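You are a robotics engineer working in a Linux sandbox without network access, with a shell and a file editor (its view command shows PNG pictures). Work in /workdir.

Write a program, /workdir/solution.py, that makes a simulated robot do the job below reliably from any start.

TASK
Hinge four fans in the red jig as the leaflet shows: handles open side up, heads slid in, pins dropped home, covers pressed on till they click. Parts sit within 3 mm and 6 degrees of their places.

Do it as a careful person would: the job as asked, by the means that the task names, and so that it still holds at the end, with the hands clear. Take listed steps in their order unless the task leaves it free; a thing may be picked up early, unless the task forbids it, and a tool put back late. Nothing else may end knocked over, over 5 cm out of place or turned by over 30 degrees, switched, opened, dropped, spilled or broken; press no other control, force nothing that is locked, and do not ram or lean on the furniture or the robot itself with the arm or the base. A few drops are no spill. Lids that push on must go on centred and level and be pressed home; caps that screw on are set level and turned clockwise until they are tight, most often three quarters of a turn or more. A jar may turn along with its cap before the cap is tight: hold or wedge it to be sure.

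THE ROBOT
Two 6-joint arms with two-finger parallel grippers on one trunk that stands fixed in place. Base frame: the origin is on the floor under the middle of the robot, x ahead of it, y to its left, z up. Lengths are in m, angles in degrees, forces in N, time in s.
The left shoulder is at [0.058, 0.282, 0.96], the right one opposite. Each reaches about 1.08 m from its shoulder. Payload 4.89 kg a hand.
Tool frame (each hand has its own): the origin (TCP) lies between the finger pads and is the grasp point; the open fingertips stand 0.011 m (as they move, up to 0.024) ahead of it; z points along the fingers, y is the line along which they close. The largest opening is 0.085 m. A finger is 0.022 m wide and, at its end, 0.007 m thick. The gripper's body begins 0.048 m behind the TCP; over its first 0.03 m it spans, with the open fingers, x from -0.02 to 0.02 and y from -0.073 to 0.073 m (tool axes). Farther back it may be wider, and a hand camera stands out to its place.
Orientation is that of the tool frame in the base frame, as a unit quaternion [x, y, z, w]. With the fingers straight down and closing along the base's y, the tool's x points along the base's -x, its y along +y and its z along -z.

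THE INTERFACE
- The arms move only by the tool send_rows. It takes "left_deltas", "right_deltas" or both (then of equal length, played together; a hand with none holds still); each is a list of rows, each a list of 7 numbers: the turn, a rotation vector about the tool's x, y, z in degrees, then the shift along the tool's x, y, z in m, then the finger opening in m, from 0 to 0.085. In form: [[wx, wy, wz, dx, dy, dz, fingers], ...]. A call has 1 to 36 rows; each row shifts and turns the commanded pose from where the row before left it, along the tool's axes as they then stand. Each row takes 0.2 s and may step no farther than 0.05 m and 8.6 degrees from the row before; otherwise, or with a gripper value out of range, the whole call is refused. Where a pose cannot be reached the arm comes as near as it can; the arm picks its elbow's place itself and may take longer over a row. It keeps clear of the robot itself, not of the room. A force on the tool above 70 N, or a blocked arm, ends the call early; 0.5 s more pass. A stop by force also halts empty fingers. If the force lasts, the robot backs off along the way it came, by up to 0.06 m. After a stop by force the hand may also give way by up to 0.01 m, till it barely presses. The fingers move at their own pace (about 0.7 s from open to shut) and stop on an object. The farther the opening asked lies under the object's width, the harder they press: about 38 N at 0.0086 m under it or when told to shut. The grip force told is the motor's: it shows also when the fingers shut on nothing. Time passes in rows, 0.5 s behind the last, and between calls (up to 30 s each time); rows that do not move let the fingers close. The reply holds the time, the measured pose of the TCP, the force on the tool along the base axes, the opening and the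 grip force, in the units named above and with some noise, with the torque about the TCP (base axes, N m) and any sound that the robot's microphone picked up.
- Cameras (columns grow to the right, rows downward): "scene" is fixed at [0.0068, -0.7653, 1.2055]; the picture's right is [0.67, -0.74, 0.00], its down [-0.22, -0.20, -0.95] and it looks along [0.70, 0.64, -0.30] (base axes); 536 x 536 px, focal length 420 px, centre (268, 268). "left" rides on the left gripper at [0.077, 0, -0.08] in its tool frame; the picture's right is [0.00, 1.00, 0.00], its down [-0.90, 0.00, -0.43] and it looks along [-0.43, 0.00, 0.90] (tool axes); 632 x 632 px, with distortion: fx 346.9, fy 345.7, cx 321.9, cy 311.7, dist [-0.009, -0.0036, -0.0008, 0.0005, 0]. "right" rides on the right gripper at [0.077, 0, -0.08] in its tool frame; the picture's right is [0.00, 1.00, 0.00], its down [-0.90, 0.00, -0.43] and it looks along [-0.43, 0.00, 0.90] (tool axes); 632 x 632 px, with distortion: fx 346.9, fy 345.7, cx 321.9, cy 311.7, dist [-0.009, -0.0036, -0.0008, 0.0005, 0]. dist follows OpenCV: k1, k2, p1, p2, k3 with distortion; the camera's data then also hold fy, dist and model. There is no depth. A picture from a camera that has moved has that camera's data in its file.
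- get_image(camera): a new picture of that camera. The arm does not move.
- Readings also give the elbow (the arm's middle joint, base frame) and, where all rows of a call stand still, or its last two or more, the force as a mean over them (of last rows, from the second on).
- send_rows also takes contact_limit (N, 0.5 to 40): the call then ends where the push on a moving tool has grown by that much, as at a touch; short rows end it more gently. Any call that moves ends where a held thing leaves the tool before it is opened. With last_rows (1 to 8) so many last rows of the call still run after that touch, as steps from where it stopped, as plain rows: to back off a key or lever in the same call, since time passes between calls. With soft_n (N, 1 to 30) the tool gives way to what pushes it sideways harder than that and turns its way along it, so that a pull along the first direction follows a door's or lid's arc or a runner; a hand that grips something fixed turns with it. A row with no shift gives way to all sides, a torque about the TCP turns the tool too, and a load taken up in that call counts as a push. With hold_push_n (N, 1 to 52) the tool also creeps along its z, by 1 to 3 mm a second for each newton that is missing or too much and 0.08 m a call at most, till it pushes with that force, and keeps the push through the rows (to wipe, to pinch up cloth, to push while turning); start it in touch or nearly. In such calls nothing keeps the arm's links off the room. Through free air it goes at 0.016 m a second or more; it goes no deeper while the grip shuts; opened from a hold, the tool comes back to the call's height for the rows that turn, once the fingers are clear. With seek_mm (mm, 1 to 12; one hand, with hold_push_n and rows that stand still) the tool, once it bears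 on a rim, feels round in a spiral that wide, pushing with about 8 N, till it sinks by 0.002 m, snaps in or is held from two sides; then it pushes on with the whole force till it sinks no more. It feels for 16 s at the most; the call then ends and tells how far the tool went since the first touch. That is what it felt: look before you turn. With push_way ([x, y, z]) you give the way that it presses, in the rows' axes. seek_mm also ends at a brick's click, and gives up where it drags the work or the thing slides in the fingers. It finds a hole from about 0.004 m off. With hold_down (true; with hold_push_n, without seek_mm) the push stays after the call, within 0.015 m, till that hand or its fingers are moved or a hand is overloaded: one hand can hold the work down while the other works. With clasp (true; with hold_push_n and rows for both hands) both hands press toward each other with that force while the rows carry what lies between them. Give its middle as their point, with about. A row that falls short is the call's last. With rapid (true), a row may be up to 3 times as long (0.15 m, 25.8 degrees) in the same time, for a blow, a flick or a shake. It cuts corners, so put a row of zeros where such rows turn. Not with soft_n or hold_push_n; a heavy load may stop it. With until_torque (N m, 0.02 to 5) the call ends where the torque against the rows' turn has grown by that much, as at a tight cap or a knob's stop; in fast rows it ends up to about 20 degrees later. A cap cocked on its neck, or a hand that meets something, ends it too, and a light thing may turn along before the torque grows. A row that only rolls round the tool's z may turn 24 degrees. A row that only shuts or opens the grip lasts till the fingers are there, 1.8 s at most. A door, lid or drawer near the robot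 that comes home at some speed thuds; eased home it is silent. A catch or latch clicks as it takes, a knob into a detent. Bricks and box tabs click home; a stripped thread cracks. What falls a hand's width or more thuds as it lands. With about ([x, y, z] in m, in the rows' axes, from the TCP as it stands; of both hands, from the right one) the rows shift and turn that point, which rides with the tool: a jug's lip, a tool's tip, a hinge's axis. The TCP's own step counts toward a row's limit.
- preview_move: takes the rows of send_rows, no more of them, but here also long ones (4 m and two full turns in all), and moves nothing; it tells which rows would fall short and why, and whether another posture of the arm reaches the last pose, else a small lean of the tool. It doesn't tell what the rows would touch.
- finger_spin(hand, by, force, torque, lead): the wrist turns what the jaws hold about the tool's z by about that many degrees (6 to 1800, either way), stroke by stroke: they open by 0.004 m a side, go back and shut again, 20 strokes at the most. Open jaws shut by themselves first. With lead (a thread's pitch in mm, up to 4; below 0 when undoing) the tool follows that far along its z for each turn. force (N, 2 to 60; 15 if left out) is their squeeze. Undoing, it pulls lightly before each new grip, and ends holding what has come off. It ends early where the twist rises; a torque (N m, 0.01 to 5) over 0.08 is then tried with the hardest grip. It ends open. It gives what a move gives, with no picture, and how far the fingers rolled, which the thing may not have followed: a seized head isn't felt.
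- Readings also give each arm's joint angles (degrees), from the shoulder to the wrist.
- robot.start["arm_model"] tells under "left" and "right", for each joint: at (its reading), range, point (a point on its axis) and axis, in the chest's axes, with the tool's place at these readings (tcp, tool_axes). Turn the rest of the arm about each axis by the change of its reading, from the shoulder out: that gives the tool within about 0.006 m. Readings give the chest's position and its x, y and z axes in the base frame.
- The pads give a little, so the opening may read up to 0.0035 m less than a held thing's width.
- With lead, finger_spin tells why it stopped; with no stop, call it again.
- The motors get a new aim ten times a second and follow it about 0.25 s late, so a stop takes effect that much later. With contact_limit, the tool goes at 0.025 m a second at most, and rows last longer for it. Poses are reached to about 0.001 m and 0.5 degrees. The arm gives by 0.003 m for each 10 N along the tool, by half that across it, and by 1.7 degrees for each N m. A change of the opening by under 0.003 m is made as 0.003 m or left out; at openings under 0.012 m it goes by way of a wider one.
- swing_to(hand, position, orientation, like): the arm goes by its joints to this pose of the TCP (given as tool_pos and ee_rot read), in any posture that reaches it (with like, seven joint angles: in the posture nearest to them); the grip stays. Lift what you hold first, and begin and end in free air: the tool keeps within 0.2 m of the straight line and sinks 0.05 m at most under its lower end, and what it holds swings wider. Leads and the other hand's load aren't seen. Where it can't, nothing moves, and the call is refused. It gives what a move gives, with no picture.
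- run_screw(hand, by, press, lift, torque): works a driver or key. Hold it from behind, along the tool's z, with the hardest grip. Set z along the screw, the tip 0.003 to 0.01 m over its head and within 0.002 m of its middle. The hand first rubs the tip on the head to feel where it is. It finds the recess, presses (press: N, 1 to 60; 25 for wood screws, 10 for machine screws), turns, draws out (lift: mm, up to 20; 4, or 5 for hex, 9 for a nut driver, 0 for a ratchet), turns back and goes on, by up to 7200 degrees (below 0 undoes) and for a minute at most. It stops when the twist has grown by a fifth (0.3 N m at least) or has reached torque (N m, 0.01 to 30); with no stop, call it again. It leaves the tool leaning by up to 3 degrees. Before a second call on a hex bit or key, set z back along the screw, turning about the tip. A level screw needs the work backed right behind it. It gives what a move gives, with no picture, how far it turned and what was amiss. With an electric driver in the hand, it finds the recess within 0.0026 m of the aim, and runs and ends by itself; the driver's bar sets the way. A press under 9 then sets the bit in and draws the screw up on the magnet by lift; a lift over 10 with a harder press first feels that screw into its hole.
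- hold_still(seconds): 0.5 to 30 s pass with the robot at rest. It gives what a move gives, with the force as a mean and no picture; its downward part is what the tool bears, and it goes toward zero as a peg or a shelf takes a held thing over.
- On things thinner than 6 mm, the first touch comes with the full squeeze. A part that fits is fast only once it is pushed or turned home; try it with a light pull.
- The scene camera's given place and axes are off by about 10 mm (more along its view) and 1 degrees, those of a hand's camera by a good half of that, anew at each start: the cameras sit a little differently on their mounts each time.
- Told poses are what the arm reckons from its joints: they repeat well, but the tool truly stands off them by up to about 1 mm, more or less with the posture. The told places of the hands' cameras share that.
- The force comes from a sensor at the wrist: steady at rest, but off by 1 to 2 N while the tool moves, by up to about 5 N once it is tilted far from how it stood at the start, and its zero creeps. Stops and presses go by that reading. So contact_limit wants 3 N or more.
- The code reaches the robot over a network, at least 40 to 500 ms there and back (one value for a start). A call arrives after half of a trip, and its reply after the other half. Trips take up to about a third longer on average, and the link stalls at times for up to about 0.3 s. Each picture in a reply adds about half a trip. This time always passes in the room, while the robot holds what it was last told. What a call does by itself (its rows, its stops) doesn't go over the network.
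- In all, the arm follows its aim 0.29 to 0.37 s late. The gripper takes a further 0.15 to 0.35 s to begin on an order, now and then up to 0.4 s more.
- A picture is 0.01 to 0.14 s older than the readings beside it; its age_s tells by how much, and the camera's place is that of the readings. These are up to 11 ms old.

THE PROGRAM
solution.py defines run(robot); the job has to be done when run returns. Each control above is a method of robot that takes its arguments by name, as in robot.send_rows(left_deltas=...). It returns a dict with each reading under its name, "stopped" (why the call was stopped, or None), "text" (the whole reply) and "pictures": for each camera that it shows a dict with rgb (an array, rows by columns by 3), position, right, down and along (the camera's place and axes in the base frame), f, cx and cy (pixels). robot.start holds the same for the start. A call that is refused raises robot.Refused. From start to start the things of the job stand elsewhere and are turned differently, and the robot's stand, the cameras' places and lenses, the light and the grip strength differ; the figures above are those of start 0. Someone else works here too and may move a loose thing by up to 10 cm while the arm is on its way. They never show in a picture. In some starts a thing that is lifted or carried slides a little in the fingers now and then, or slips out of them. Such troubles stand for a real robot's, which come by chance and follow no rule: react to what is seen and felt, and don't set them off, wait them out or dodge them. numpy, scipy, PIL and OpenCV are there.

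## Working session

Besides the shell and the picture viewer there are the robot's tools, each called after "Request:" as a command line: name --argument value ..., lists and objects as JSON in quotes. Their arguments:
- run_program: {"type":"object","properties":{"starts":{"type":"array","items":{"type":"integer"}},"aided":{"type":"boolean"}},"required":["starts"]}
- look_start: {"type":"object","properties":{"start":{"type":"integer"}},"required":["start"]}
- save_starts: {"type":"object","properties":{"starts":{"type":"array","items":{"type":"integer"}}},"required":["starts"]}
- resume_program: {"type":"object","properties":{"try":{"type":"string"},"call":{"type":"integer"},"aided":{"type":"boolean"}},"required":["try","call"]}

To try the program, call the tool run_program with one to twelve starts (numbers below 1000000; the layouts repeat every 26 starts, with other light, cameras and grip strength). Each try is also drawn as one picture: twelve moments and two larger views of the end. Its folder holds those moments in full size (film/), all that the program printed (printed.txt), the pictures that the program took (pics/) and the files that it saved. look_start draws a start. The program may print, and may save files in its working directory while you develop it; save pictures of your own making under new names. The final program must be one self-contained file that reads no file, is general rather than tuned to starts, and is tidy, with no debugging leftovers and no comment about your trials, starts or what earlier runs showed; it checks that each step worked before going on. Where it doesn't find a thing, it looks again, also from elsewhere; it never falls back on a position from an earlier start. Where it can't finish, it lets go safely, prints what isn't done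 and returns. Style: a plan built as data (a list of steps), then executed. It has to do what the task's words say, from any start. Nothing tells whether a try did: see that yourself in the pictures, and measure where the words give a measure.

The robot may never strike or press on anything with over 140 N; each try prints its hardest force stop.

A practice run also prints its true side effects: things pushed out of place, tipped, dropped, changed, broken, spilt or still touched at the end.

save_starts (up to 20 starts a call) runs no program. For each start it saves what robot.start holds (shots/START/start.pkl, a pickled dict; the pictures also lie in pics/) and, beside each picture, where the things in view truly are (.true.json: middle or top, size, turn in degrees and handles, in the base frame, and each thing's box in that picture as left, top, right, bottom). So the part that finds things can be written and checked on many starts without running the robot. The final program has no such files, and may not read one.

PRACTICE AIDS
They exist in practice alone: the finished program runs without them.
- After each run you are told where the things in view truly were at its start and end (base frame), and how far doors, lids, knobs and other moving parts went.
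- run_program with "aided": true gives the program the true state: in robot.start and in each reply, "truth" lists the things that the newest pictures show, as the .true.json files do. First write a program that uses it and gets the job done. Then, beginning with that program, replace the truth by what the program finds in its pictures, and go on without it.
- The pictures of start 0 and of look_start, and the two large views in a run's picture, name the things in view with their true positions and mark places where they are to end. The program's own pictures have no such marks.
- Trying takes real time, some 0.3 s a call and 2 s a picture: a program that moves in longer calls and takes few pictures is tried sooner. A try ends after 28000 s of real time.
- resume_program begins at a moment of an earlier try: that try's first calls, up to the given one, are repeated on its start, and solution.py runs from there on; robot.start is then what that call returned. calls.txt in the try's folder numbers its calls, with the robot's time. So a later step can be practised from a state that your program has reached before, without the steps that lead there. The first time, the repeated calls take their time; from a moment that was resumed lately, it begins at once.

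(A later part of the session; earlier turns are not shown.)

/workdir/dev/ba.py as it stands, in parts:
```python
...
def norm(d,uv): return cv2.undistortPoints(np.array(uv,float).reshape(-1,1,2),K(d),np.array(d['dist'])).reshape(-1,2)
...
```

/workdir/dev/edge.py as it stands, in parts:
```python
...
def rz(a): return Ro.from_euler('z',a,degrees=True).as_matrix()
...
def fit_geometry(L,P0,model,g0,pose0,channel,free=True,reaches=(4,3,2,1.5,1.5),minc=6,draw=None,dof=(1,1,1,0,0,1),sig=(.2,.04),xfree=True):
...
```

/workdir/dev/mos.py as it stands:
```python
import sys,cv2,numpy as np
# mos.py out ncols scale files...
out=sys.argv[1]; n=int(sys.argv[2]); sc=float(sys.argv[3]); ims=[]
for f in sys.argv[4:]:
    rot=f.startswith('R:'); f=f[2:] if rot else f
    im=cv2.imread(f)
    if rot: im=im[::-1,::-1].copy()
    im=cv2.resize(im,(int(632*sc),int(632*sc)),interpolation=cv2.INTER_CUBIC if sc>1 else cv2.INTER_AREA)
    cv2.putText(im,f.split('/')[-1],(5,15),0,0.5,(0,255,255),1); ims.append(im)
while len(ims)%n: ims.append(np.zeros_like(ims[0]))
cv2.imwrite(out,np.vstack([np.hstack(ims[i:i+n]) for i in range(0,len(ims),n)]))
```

View /workdir/dev/o.png

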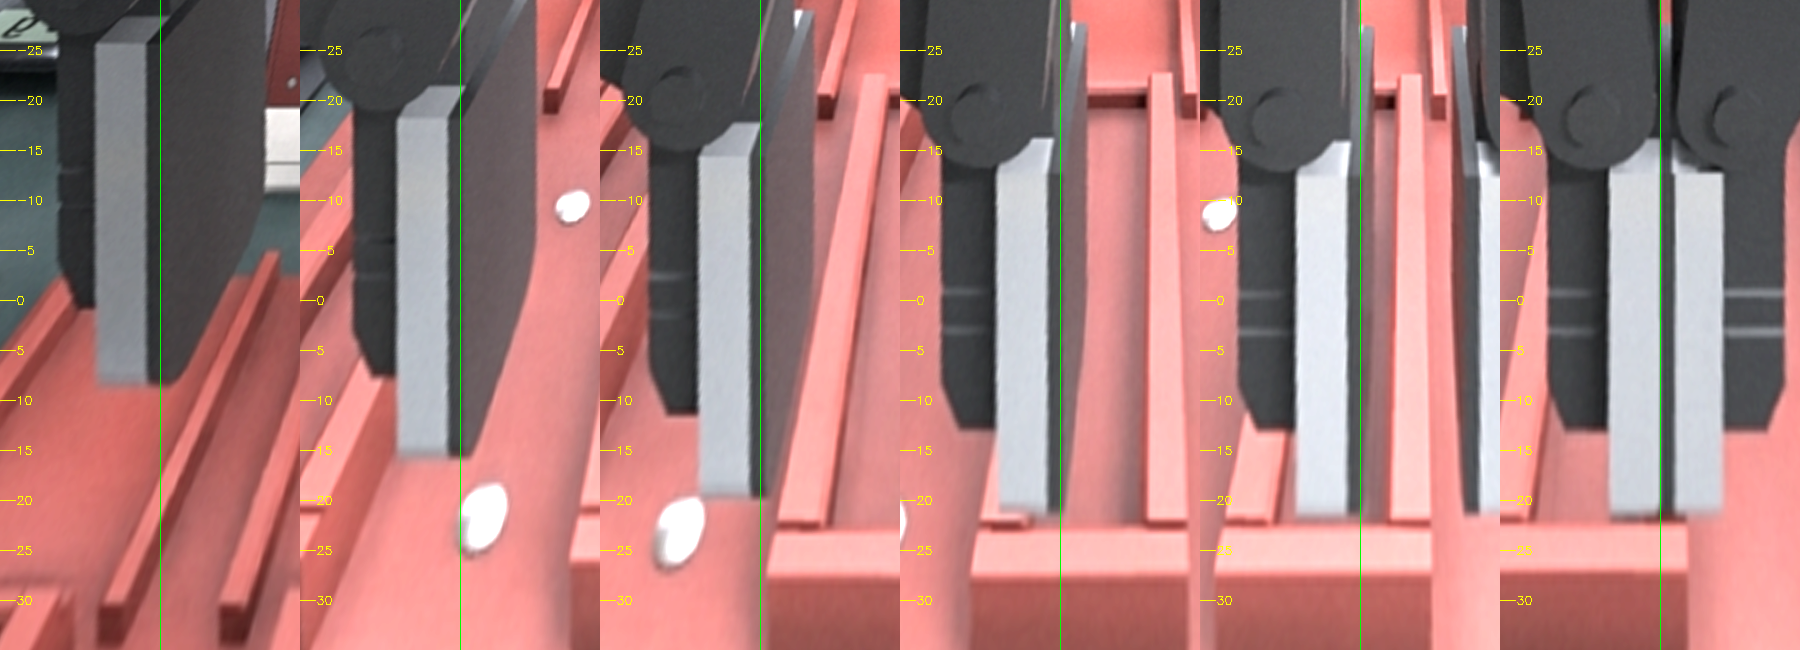

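Request:
run_program --starts '[0]' --aided true

```text
start 0: the program ran to its end; ended at 131 s after 80 calls; force stops 0; side effects: spray tipped; spray on the floor; spray was pushed out of place; hinge pin2 is still touched; picture: runs/007_start0/film.png
truly, at the start (base frame, m): open fan handle middle [0.908, 0.061, 0.779], turned 168.0 degrees; loose fan head middle [0.781, -0.412, 0.792], turned -2.0 degrees; hinge pin middle [0.685, -0.184, 0.78], turned -80.0 degrees; open fan handle middle [0.914, 0.118, 0.779], turned 0.0 degrees; loose fan head middle [0.906, -0.418, 0.792], turned -2.0 degrees; hinge pin middle [0.691, -0.224, 0.78], turned -80.0 degrees; open fan handle middle [1.023, 0.201, 0.779], turned 62.0 degrees; loose fan head middle [0.778, -0.502, 0.792], turned -2.0 degrees; hinge pin middle [0.698, -0.263, 0.78], turned -80.0 degrees; open fan handle middle [0.918, 0.305, 0.779], turned 175.0 degrees; loose fan head middle [0.902, -0.508, 0.792], turned -2.0 degrees; hinge pin middle [0.705, -0.303, 0.78], turned -80.0 degrees; grey handle cover middle [0.739, 0.076, 0.774], turned 2.0 degrees; grey handle cover middle [0.738, 0.127, 0.774], turned 2.0 degrees; grey handle cover middle [0.736, 0.178, 0.774], turned 2.0 degrees; grey handle cover middle [0.735, 0.229, 0.774], turned 1.0 degrees
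truly, at the end (base frame, m): open fan handle middle [0.908, 0.061, 0.779], turned 168.0 degrees; loose fan head middle [0.781, -0.412, 0.792], turned -2.0 degrees; hinge pin middle [0.684, -0.185, 0.78], turned -80.0 degrees; open fan handle middle [0.914, 0.118, 0.779], turned 0.0 degrees; loose fan head middle [0.906, -0.418, 0.792], turned -2.0 degrees; hinge pin middle [0.691, -0.123, 0.918], turned 10.0 degrees; open fan handle middle [1.023, 0.201, 0.779], turned 62.0 degrees; loose fan head middle [0.778, -0.502, 0.792], turned -2.0 degrees; hinge pin middle [0.698, -0.263, 0.78], turned -80.0 degrees; open fan handle middle [0.918, 0.305, 0.779], turned 175.0 degrees; loose fan head middle [0.902, -0.508, 0.792], turned -2.0 degrees; hinge pin middle [0.705, -0.303, 0.78], turned -80.0 degrees; grey handle cover middle [0.739, 0.076, 0.774], turned 2.0 degrees; grey handle cover middle [0.738, 0.127, 0.774], turned 2.0 degrees; grey handle cover middle [0.737, 0.176, 0.774], turned 2.0 degrees; grey handle cover middle [0.735, 0.229, 0.774], turned 1.0 degrees
```

View /workdir/runs/007_start0/film.png

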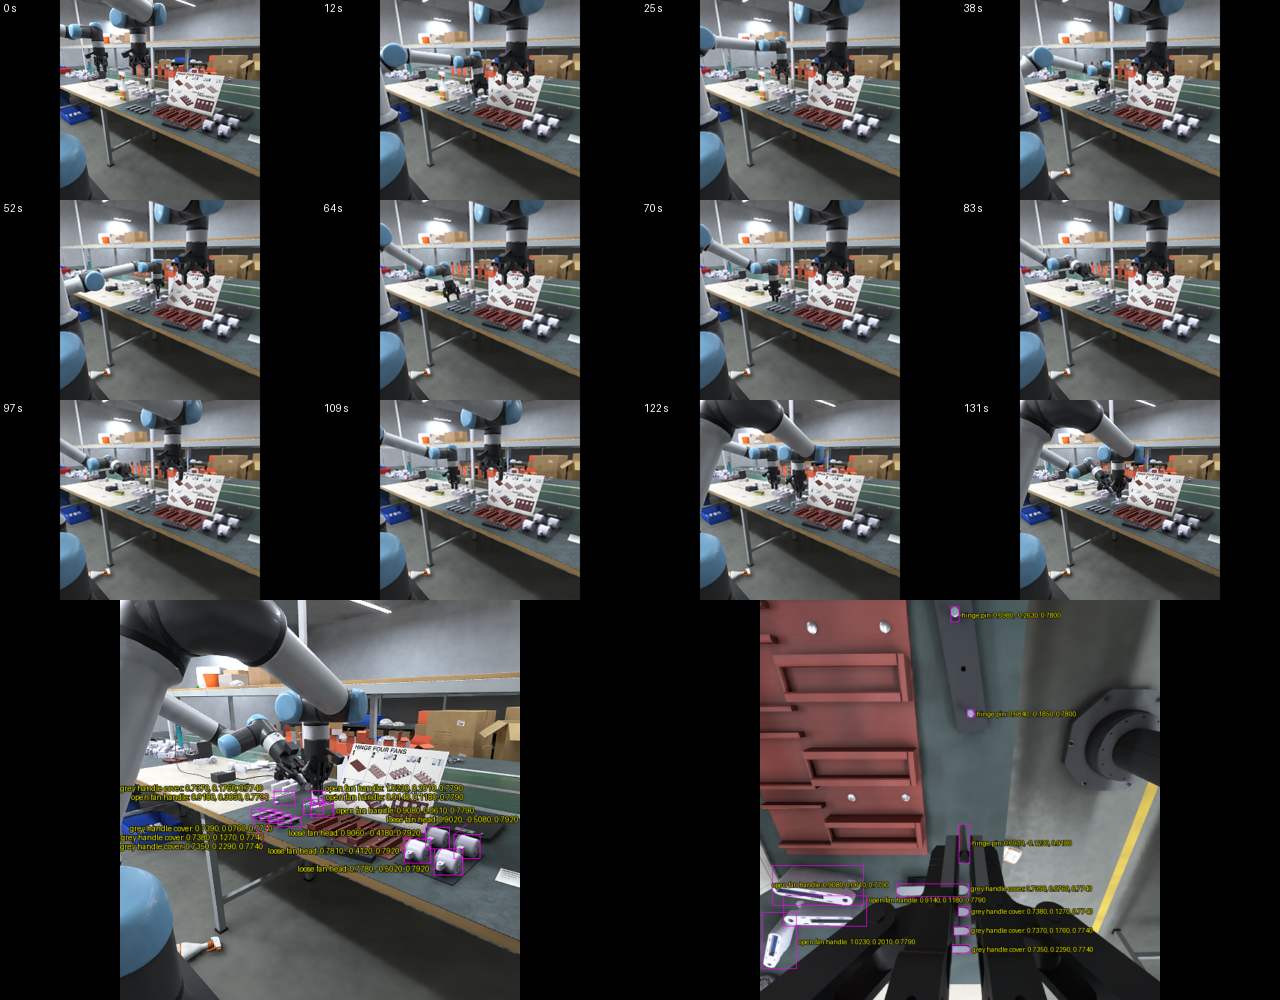

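```bash
cd /workdir/runs/007_start0; grep -v "^left_\|^right_\|^chest" out.txt | cut -c1-170 | tail -32; grep "left_grip\|right_grip" out.txt; python3 ../../dev/mos.py /workdir/dev/o.png 4 0.78 R:v_h1.png R:v_h2.png R:v_h3.png R:v_h4.png R:v_c7.png R:v_c8.png R:v_u0.png R:v_u1.png R:v_p1.png R:v_p3.png R:v_p5.png R:v_p6.png
```

```text
go left [0.7678 0.178  0.8153] err mm [ 0.6656 -0.6    -0.2444] deg [-0.3052  0.0359 -0.4115] F [-0.3, 0.4, 0.1] w 0.0852 None t 56.8 []
go left [0.6871 0.178  0.826 ] err mm [-0.2892 -0.1     0.0661] deg [ 0.     -0.0178  0.    ] F [1.9, 0.3, 1.3] w 0.0852 None t 59.9 []
go left [0.736  0.1925 0.8409] err mm [-0.3    -0.019   0.0342] deg [ 0.2094 -0.0657  0.0939] F [1.6, -0.2, -0.2] w 0.0852 None t 63.9 []
go left [0.7401 0.1709 0.842 ] err mm [-0.2     0.3014 -0.28  ] deg [-0.1412  0.2139  0.2544] F [0.3, 0.7, 0.9] w 0.0852 None t 66.6 []
go left [0.736 0.178 0.85 ] err mm [ 0.2 -0.3  0. ] deg [-0.1126 -0.1166 -0.0521] F [0.3, -0.3, 0.1] w 0.034 None t 70.0 []
go left [0.736  0.178  0.7935] err mm [ 0.2  0.7 -0.4] deg [-0.1126 -0.1166 -0.0521] F [0.5, 0.4, 0.0] w 0.034 None t 73.5 []
go left [0.736  0.178  0.7935] err mm [ 0.1 -0.3  0.1] deg [ 0.3397  0.2351 -0.1667] F [0.4, 0.6, 0.6] w 0.0204 None t 75.9 []
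t: 75.9
left joints allow a turn about the tool's z of: [180.0, -160.0]
hardest press of base, trunk or arm so far: 45 N
go left [0.736 0.178 0.85 ] err mm [-0.2 -0.4  0.2] deg [ 0.      0.     -0.0521] F [1.3, -0.1, -0.1] w 0.0204 None t 77.8 []
go left [0.62 0.15 1.05] err mm [-0.8  0.5 -0.2] deg [ 0.002  -0.1146  0.2915] F [0.6, -0.2, 0.1] w 0.0204 None t 80.4 []
go left [0.62 0.05 1.05] err mm [ 0.7 -0.7  0.1] deg [-0.0497  0.      0.    ] F [1.7, 1.5, 0.5] w 0.0204 None t 83.5 []
go right [ 0.62   -0.0454  1.0797] err mm [-1.5    -0.4712  0.3683] deg [0.0666 0.2484 0.0622] F [1.8, 1.9, 0.3] w 0.0852 None t 87.9 []
go right [ 0.62   -0.0006  1.1029] err mm [ 0.4     0.454  -0.4318] deg [-0.1034 -0.0731  0.2319] F [1.1, 0.8, -0.1] w 0.0852 None t 90.4 []
go right [0.62   0.0152 1.1267] err mm [-0.3     0.2137  0.491 ] deg [ 0.0588 -0.1544 -0.0948] F [0.1, 0.1, -0.4] w 0.0852 None t 92.8 []
go right [ 0.6  -0.3   1.08] err mm [-0.1 -0.3  0.5] deg [ 0.      0.3438 -0.2292] F [0.4, 0.5, -0.2] w 0.0852 None t 96.6 []
go left [0.62 0.15 1.05] err mm [ 0.  -0.1 -0.4] deg [-0.1146 -0.002  -0.2813] F [0.5, -0.5, 0.6] w 0.0204 None t 99.5 []
go left [0.736 0.178 0.85 ] err mm [-0.1  0.9 -0.5] deg [ 0.2311 -0.1106  0.2915] F [0.5, 0.0, 0.6] w 0.0204 None t 101.7 []
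go left [0.736  0.178  0.7935] err mm [ 0.7 -0.9  0.2] deg [-0.4602  0.1066 -0.1667] F [-0.2, -0.6, 1.5] w 0.0204 None t 105.2 []
go left [0.7367 0.1771 0.7937] err mm [-0.9  0.6  0.1] deg [0.1146 0.002  0.2915] F [0.6, 0.4, 0.4] w 0.0344 None t 107.0 []
go left [0.736 0.178 0.95 ] err mm [ 0.  -0.6  0. ] deg [ 0.004  -0.2291 -0.2813] F [0.4, 0.2, -0.1] w 0.0344 None t 108.9 []
go right [ 0.691 -0.224  0.85 ] err mm [0.9 0.2 0.5] deg [ 0.     -0.3438 -0.1146] F [0.0, -0.1, 0.1] w 0.0252 None t 111.7 []
go right [ 0.691 -0.224  0.812] err mm [ 0.  -0.5  0.2] deg [ 0.     -0.2292  0.4584] F [-0.2, -0.2, 0.3] w 0.0252 None t 114.5 []
go right [ 0.691 -0.224  0.812] err mm [0.9 0.3 0.5] deg [ 0.3438  0.1146 -0.1146] F [-0.2, 0.2, 0.2] w 0.0068 None t 117.1 []
t: 117.1
right joints allow a turn about the tool's z of: [170.0, -180.0]
hardest press of base, trunk or arm so far: 45 N
go right [ 0.691 -0.224  0.86 ] err mm [-0.6  0.7 -0.3] deg [-0.3438  0.1146 -0.1146] F [0.1, -0.3, -0.5] w 0.0068 None t 119.8 []
go right [ 0.691 -0.124  0.95 ] err mm [ 1.  -0.1  0.1] deg [ 0.2292  0.     -0.1146] F [0.4, -0.3, -0.5] w 0.0068 None t 122.2 []
go left [ 0.691  -0.0656  0.9706] err mm [ 0.6    -0.4885  0.2549] deg [0.0943 0.256  0.1408] F [2.0, 1.6, 1.0] w 0.0344 None t 126.5 []
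go right [ 0.691 -0.124  0.95 ] err mm [-0.4  0.2 -0.4] deg [-0.2429 -0.081   0.081 ] F [0.0, 0.0, 0.0] w 0.0068 None t 130.5 []
left_grip_width: 0.0204
left_grip_force: 17.2
right_grip_width: 0.0852
right_grip_force: 0.1
left_grip_width: 0.0344
left_grip_force: 0.1
right_grip_width: 0.0068
right_grip_force: 37.4
```

View /workdir/dev/o.png

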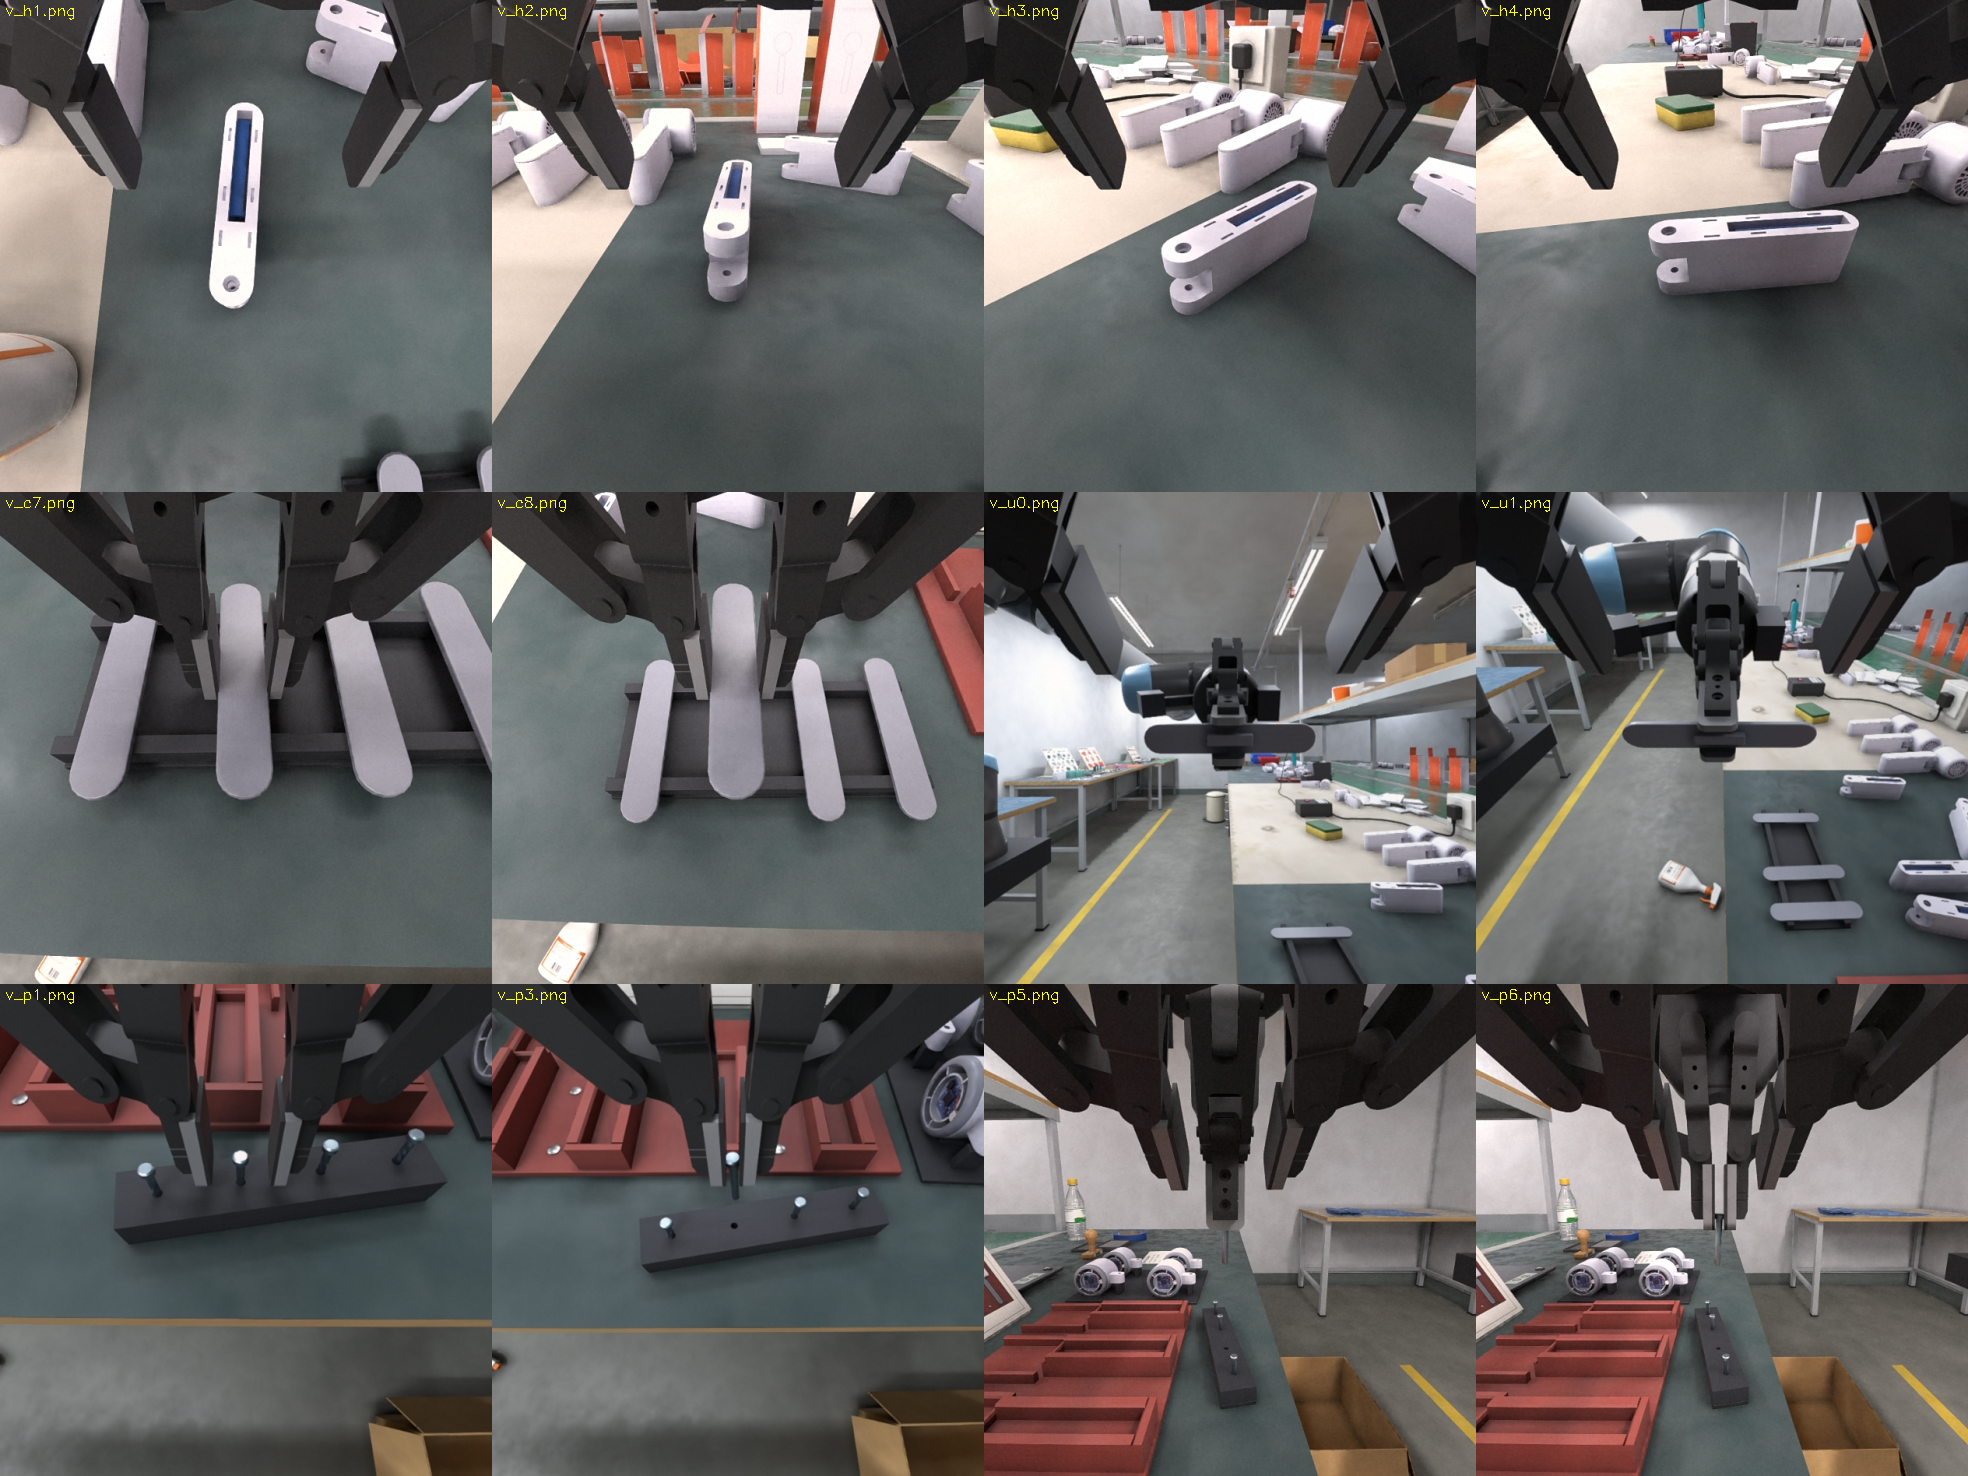

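```bash
cd /workdir; cat > dev/crop.py <<'E'
import sys,cv2,numpy as np
# crop.py ncols size  file:cx:cy:w[:gain] ...   (coordinates in the picture turned by 180 degrees)
n=int(sys.argv[1]); S=int(sys.argv[2]); ims=[]
for a in sys.argv[3:]:
    f,cx,cy,w,*g=a.split(':'); cx,cy,w=int(cx),int(cy),int(w)
    im=cv2.imread(f)[::-1,::-1]; im=cv2.copyMakeBorder(im,300,300,300,300,0)[300+cy-w//2:300+cy+w//2,300+cx-w//2:300+cx+w//2]
    im=cv2.resize(im,(S,S),interpolation=cv2.INTER_CUBIC)
    if g: im=np.clip(im*float(g[0]),0,255).astype(np.uint8)
    cv2.putText(im,f.split('/')[-1],(5,15),0,0.5,(0,255,255),1); ims.append(im)
while len(ims)%n: ims.append(np.zeros_like(ims[0]))
cv2.imwrite('/workdir/dev/o.png',np.vstack([np.hstack(ims[i:i+n]) for i in range(0,len(ims),n)]))
E
cd runs/007_start0; python3 ../../dev/crop.py 3 600 v_u0.png:315:315:240:2.5 v_u1.png:312:312:260:2.5 v_u2.png:312:312:260:2.5 v_h1.png:298:360:90 v_h2.png:302:330:130 v_p3.png:312:235:90:1.6
```

```text
(no output)
```

View /workdir/dev/o.png

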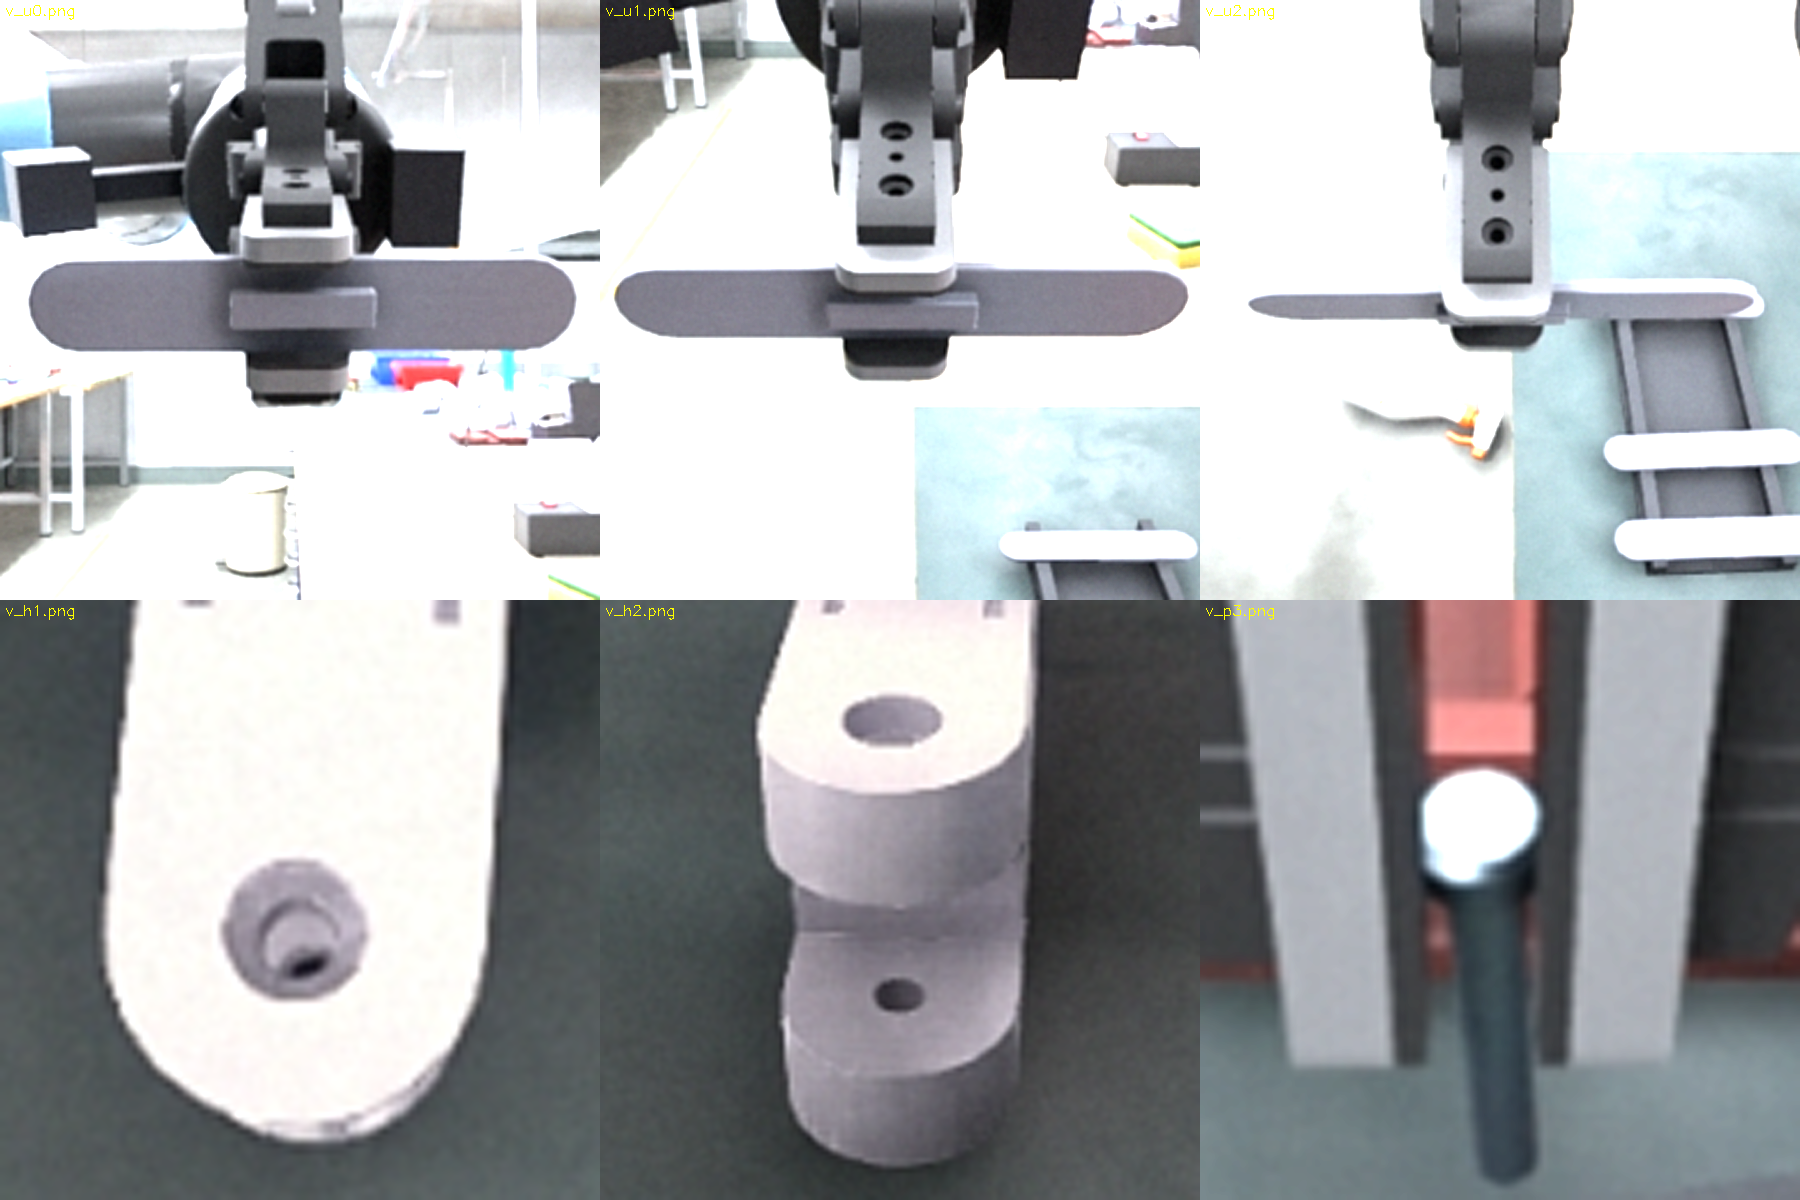

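```bash
cd /workdir; cat > dev/fitparts.py <<'E'
import sys; sys.path.insert(0,'/workdir/dev')
from edge import *
import fitjig
class Mod:
    def __init__(s,g,c): s.__dict__={k:v*1e-3 for k,v in g.items()}; s.c=c; s.o=[]
    def add(s,p,t,b,v,i): n=len(p); s.o.append((p,np.broadcast_to(t,(n,3)),np.broadcast_to(b,(n,3)),np.broadcast_to(v,n),np.full(n,i)))
    def cos(s,p,f): d=s.c-p; return (d*f).sum(1)/np.linalg.norm(d,axis=1)
    def line(s,a,b,n): a=np.array(a,float);b=np.array(b,float); return a+(b-a)*((np.arange(n)+.5)/n)[:,None],(b-a)/np.linalg.norm(b-a)
    def arc(s,cx,cy,z,r,a0,a1,n):
        a=np.radians(a0+(a1-a0)*(np.arange(n)+.5)/n); o=np.c_[np.cos(a),np.sin(a),0*a]; return np.array([cx,cy,z])+r*o,np.c_[-o[:,1],o[:,0],0*a],o
    def stadium(s,L,r,z,n=20):
        parts=[s.arc(L-r,0,z,r,-90,90,14),s.arc(r-L,0,z,r,90,270,14)]
        for k in(1,-1): p,t=s.line((r-L,k*r,z),(L-r,k*r,z),n); parts.append((p,np.tile(t,(n,1)),np.tile([0,k,0.],(n,1))))
        return [np.vstack(x) for x in zip(*parts)]
    def out(s): return [np.concatenate(x) for x in zip(*s.o)]
def handle(g,c):
    m=Mod(g,c)
    p,t,o=m.stadium(m.L,m.r,m.H); m.add(p,t,-o,m.cos(p,o)<-.02,0); m.add(p,t,[0,0,1.],m.cos(p,o)>.15,1)
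    p,t,o=m.stadium(m.L,m.r,m.zb); m.add(p,t,[0,0,1.],m.cos(p,o)>.15,2)
    p,t,o=m.arc(m.hx,0,m.H,m.hr,0,360,20); m.add(p,t,o,True,3)
    for k in(1,-1):
        p,t=m.line((m.c0,k*m.cw,m.H),(m.c1,k*m.cw,m.H),14); m.add(p,t,[0,k,0.],True,4)
    p,t=m.line((m.c0,-m.cw*.7,m.H),(m.c0,m.cw*.7,m.H),4); m.add(p,t,[-1.,0,0],True,5)
    p,t=m.line((m.c1,-m.cw*.7,m.H),(m.c1,m.cw*.7,m.H),4); m.add(p,t,[1.,0,0],True,6)
    p,t,o=m.arc(m.L-m.r,0,m.f1,m.r,-90,90,14); m.add(p,t,[0,0,0.],m.cos(p,o)>.2,7)
    p,t,o=m.arc(m.L-m.r,0,m.f0,m.r,-90,90,14); m.add(p,t,[0,0,0.],m.cos(p,o)>.2,8)
    p,t,o=m.arc(m.hx,0,m.f0,m.pr,0,360,12); m.add(p,t,o,(c[2]-m.f0)/np.hypot(c[0]-m.hx,c[1])<1.2 and c[0]>0.03,9)
    for k in(1,-1):
        p,t=m.line((m.fx,k*m.r,m.f0+.002),(m.fx,k*m.r,m.f1-.002),5); m.add(p,t,[0,0,0.],m.cos(p,np.array([0,k,0]))>.3,10)
    return m.out()
def cover(g,c):
    m=Mod(g,c)
    p,t,o=m.stadium(m.L,m.r,m.H); m.add(p,t,-o,m.cos(p,o)<-.02,0)
    p,t,o=m.stadium(m.L,m.r,m.zb); m.add(p,t,[0,0,1.],m.cos(p,o)>.1,2)
    return m.out()
def head(g,c):
    m=Mod(g,c)   # origin on the drum's axis at the middle of its length; lug to -x
    d=np.hypot(c[0],c[2]); a0=np.arctan2(c[2],c[0])
    for k in(1,-1):
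        a=a0+k*np.arccos(m.R/d); o=np.array([np.cos(a),0,np.sin(a)]); p,t=m.line(m.R*o+[0,-.017,0],m.R*o+[0,.018,0],12)
        m.add(p,t,-o,(o[0]>0)|(abs(p[:,1]-m.ly)>.014),0)
    a=np.radians(np.arange(0,360,10)); o=np.c_[np.cos(a),0*a,np.sin(a)]; t=np.c_[-o[:,2],0*a,o[:,0]]
    p=m.R*o+[0,m.ys,0]; m.add(p,t,[0,-1.,0],m.cos(p,o)>.3,1)
    p=m.Re*o+[0,m.y1,0]; m.add(p,t,[0,-1.,0],(m.cos(p,o)>.5)&(c[1]<m.y1-.004),2)
    p=m.Rf*o+[0,m.y0,0]; m.add(p,t,[0,1.,0],(m.cos(p,o)>.5)&(c[1]>m.y0+.004),3)
    p,t,o=m.arc(m.hx,m.ly,m.lt,m.hr,0,360,14); m.add(p,t,o,True,4)
    for z,i in((m.lt,5),(m.lb,6)):
        p,t,o=m.arc(m.lx,m.ly,z,m.lr,90,270,14); m.add(p,t,-o if i==5 else [0,0,1.],(m.cos(p,o)<0)|(m.cos(p,o)>.15) if i==5 else m.cos(p,o)>.15,i)
        for k in(1,-1):
            p,t=m.line((m.lx,m.ly+k*m.lr,z),(-.03,m.ly+k*m.lr,z),5); o=np.array([0,k,0.]); m.add(p,t,-o if i==5 else [0,0,1.],(m.cos(p,o)<0)|(m.cos(p,o)>.15) if i==5 else m.cos(p,o)>.15,i)
    return m.out()
gray=lambda im:im.mean(2)
if __name__=='__main__':
    L7=pickle.load(open('runs/007_start0/log.pkl','rb')); N={d['name']:d for d in L7}
    XR=np.array([-0.1306,-3.535,5.012,0.0862,0.0655,0.1491])
    w=sys.argv[1]
    if w=='jig':
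        x,g,ob,PP=fit_geometry(L7[:6],np.array([0,0,0,0,0,0.]),fitjig.model,fitjig.G,(np.array([.8094,-.1705,.76]),np.eye(3)),lambda im:im[...,0].copy(),reaches=(10,8,6,5,4,3,2,1.5,1.5),draw=[(0,(316,316,470,2)),(2,(316,316,470,2))],dof=(1,1,1,1,1,1))
    XL=np.array(eval(sys.argv[2])) if len(sys.argv)>2 else None
    if w=='handle':
        G=dict(L=56.5,r=10.5,H=39,zb=0,hx=46,hr=4,c0=-50,c1=17,cw=4.3,f0=11,f1=28,pr=2.2,fx=35)
        fit_geometry([N['h%d'%i] for i in range(6)],XL,handle,G,(np.array([.918,.305,.76]),rz(175)),gray,reaches=(6,5,4,3,2,1.5,1.5),draw=[(1,(None,0,300,3)),(3,(None,0,300,3))],dof=(1,1,0,0,0,1),xfree=False)
    if w=='cover':
        G=dict(L=56.5,r=10.5,H=17,zb=14)
        fit_geometry([N['c%d'%i] for i in range(5)],XL,cover,G,(np.array([.736,.178,.76]),rz(2)),gray,reaches=(5,4,3,2,1.5,1.5),draw=[(1,(None,0,300,3)),(3,(None,0,300,3))],dof=(1,1,0,0,0,1),xfree=False)
    if w=='head':
        L=pickle.load(open('runs/005_start0/log.pkl','rb'))[19:25]+pickle.load(open('runs/004_start0/log.pkl','rb'))[10:13]
        G=dict(R=27.7,ys=21,y1=27,y0=-27,Re=24,Rf=22,hx=-42,ly=4.5,lt=8,lb=-8,hr=2.3,lx=-42,lr=8)
        fit_geometry(L,XR,head,G,(np.array([.7925,-.4125,.792]),rz(-2)),gray,reaches=(6,5,4,3,2,1.5,1.5),draw=[(1,(None,0,300,3)),(4,(None,0,300,3))],dof=(1,1,1,0,1,1),xfree=False)
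E
python3 dev/fitparts.py jig; python3 dev/fitparts.py head
```

```text
n 2145 median 0.067
{'xa': -65.68, 'xb': 143.48, 'yw': 184.66, 'zp': 5.83, 'zq': 14.88, 'x0': -64.12, 'x1': -57.09, 'x2': 56.98, 'x3': 60.94, 'wi': 10.98, 'wo': 20.04, 'zt': 27.89, 'zc': 26.3, 'zf': 21.94, 'ra': 62.9, 'rb': 142.13, 'l0': 23.44, 'l1': 29.47, 'r0': -32.52, 'r1': -38.5, 'zr': 15.85, 'zrc': 14.34}
pose [ 0.811  -0.1693  0.7606] [-0.141  -0.0352  0.2898] mount [ 0.7989 -1.5953  4.1159  0.2918  0.0486  0.3681] per view rms [0.0436 0.0657 0.0628 0.0072 0.0063 0.0052]
{0: (90, 0.11), 1: (21, 0.1), 2: (85, 0.14), 3: (165, 0.05), 4: (217, 0.07), 5: (170, 0.07), 6: (178, 0.04), 7: (166, 0.05), 8: (71, 0.09), 9: (164, 0.08), 10: (51, 0.1), 11: (30, 0.09), 12: (8, 0.13), 13: (54, 0.05), 14: (127, 0.09), 16: (109, 0.05), 17: (111, 0.08), 18: (112, 0.05), 19: (102, 0.08), 20: (53, 0.06), 21: (61, 0.07)}
n 752 median 0.165
{'R': 28.21, 'ys': 20.15, 'y1': 27.57, 'y0': -26.87, 'Re': 26.42, 'Rf': 24.89, 'hx': -42.6, 'ly': 4.64, 'lt': 8.15, 'lb': -7.71, 'hr': 2.5, 'lx': -42.55, 'lr': 7.71}
pose [ 0.7928 -0.4134  0.7923] [-0.0074  0.1819 -2.6654] mount [-0.1306 -3.535   5.012   0.0862  0.0655  0.1491] per view rms [0.0576 0.1047 0.0308 0.0114 0.0057 0.0066]
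{0: (135, 0.21), 1: (109, 0.09), 2: (59, 0.12), 3: (60, 0.18), 4: (126, 0.19), 5: (184, 0.2), 6: (79, 0.11)}
```

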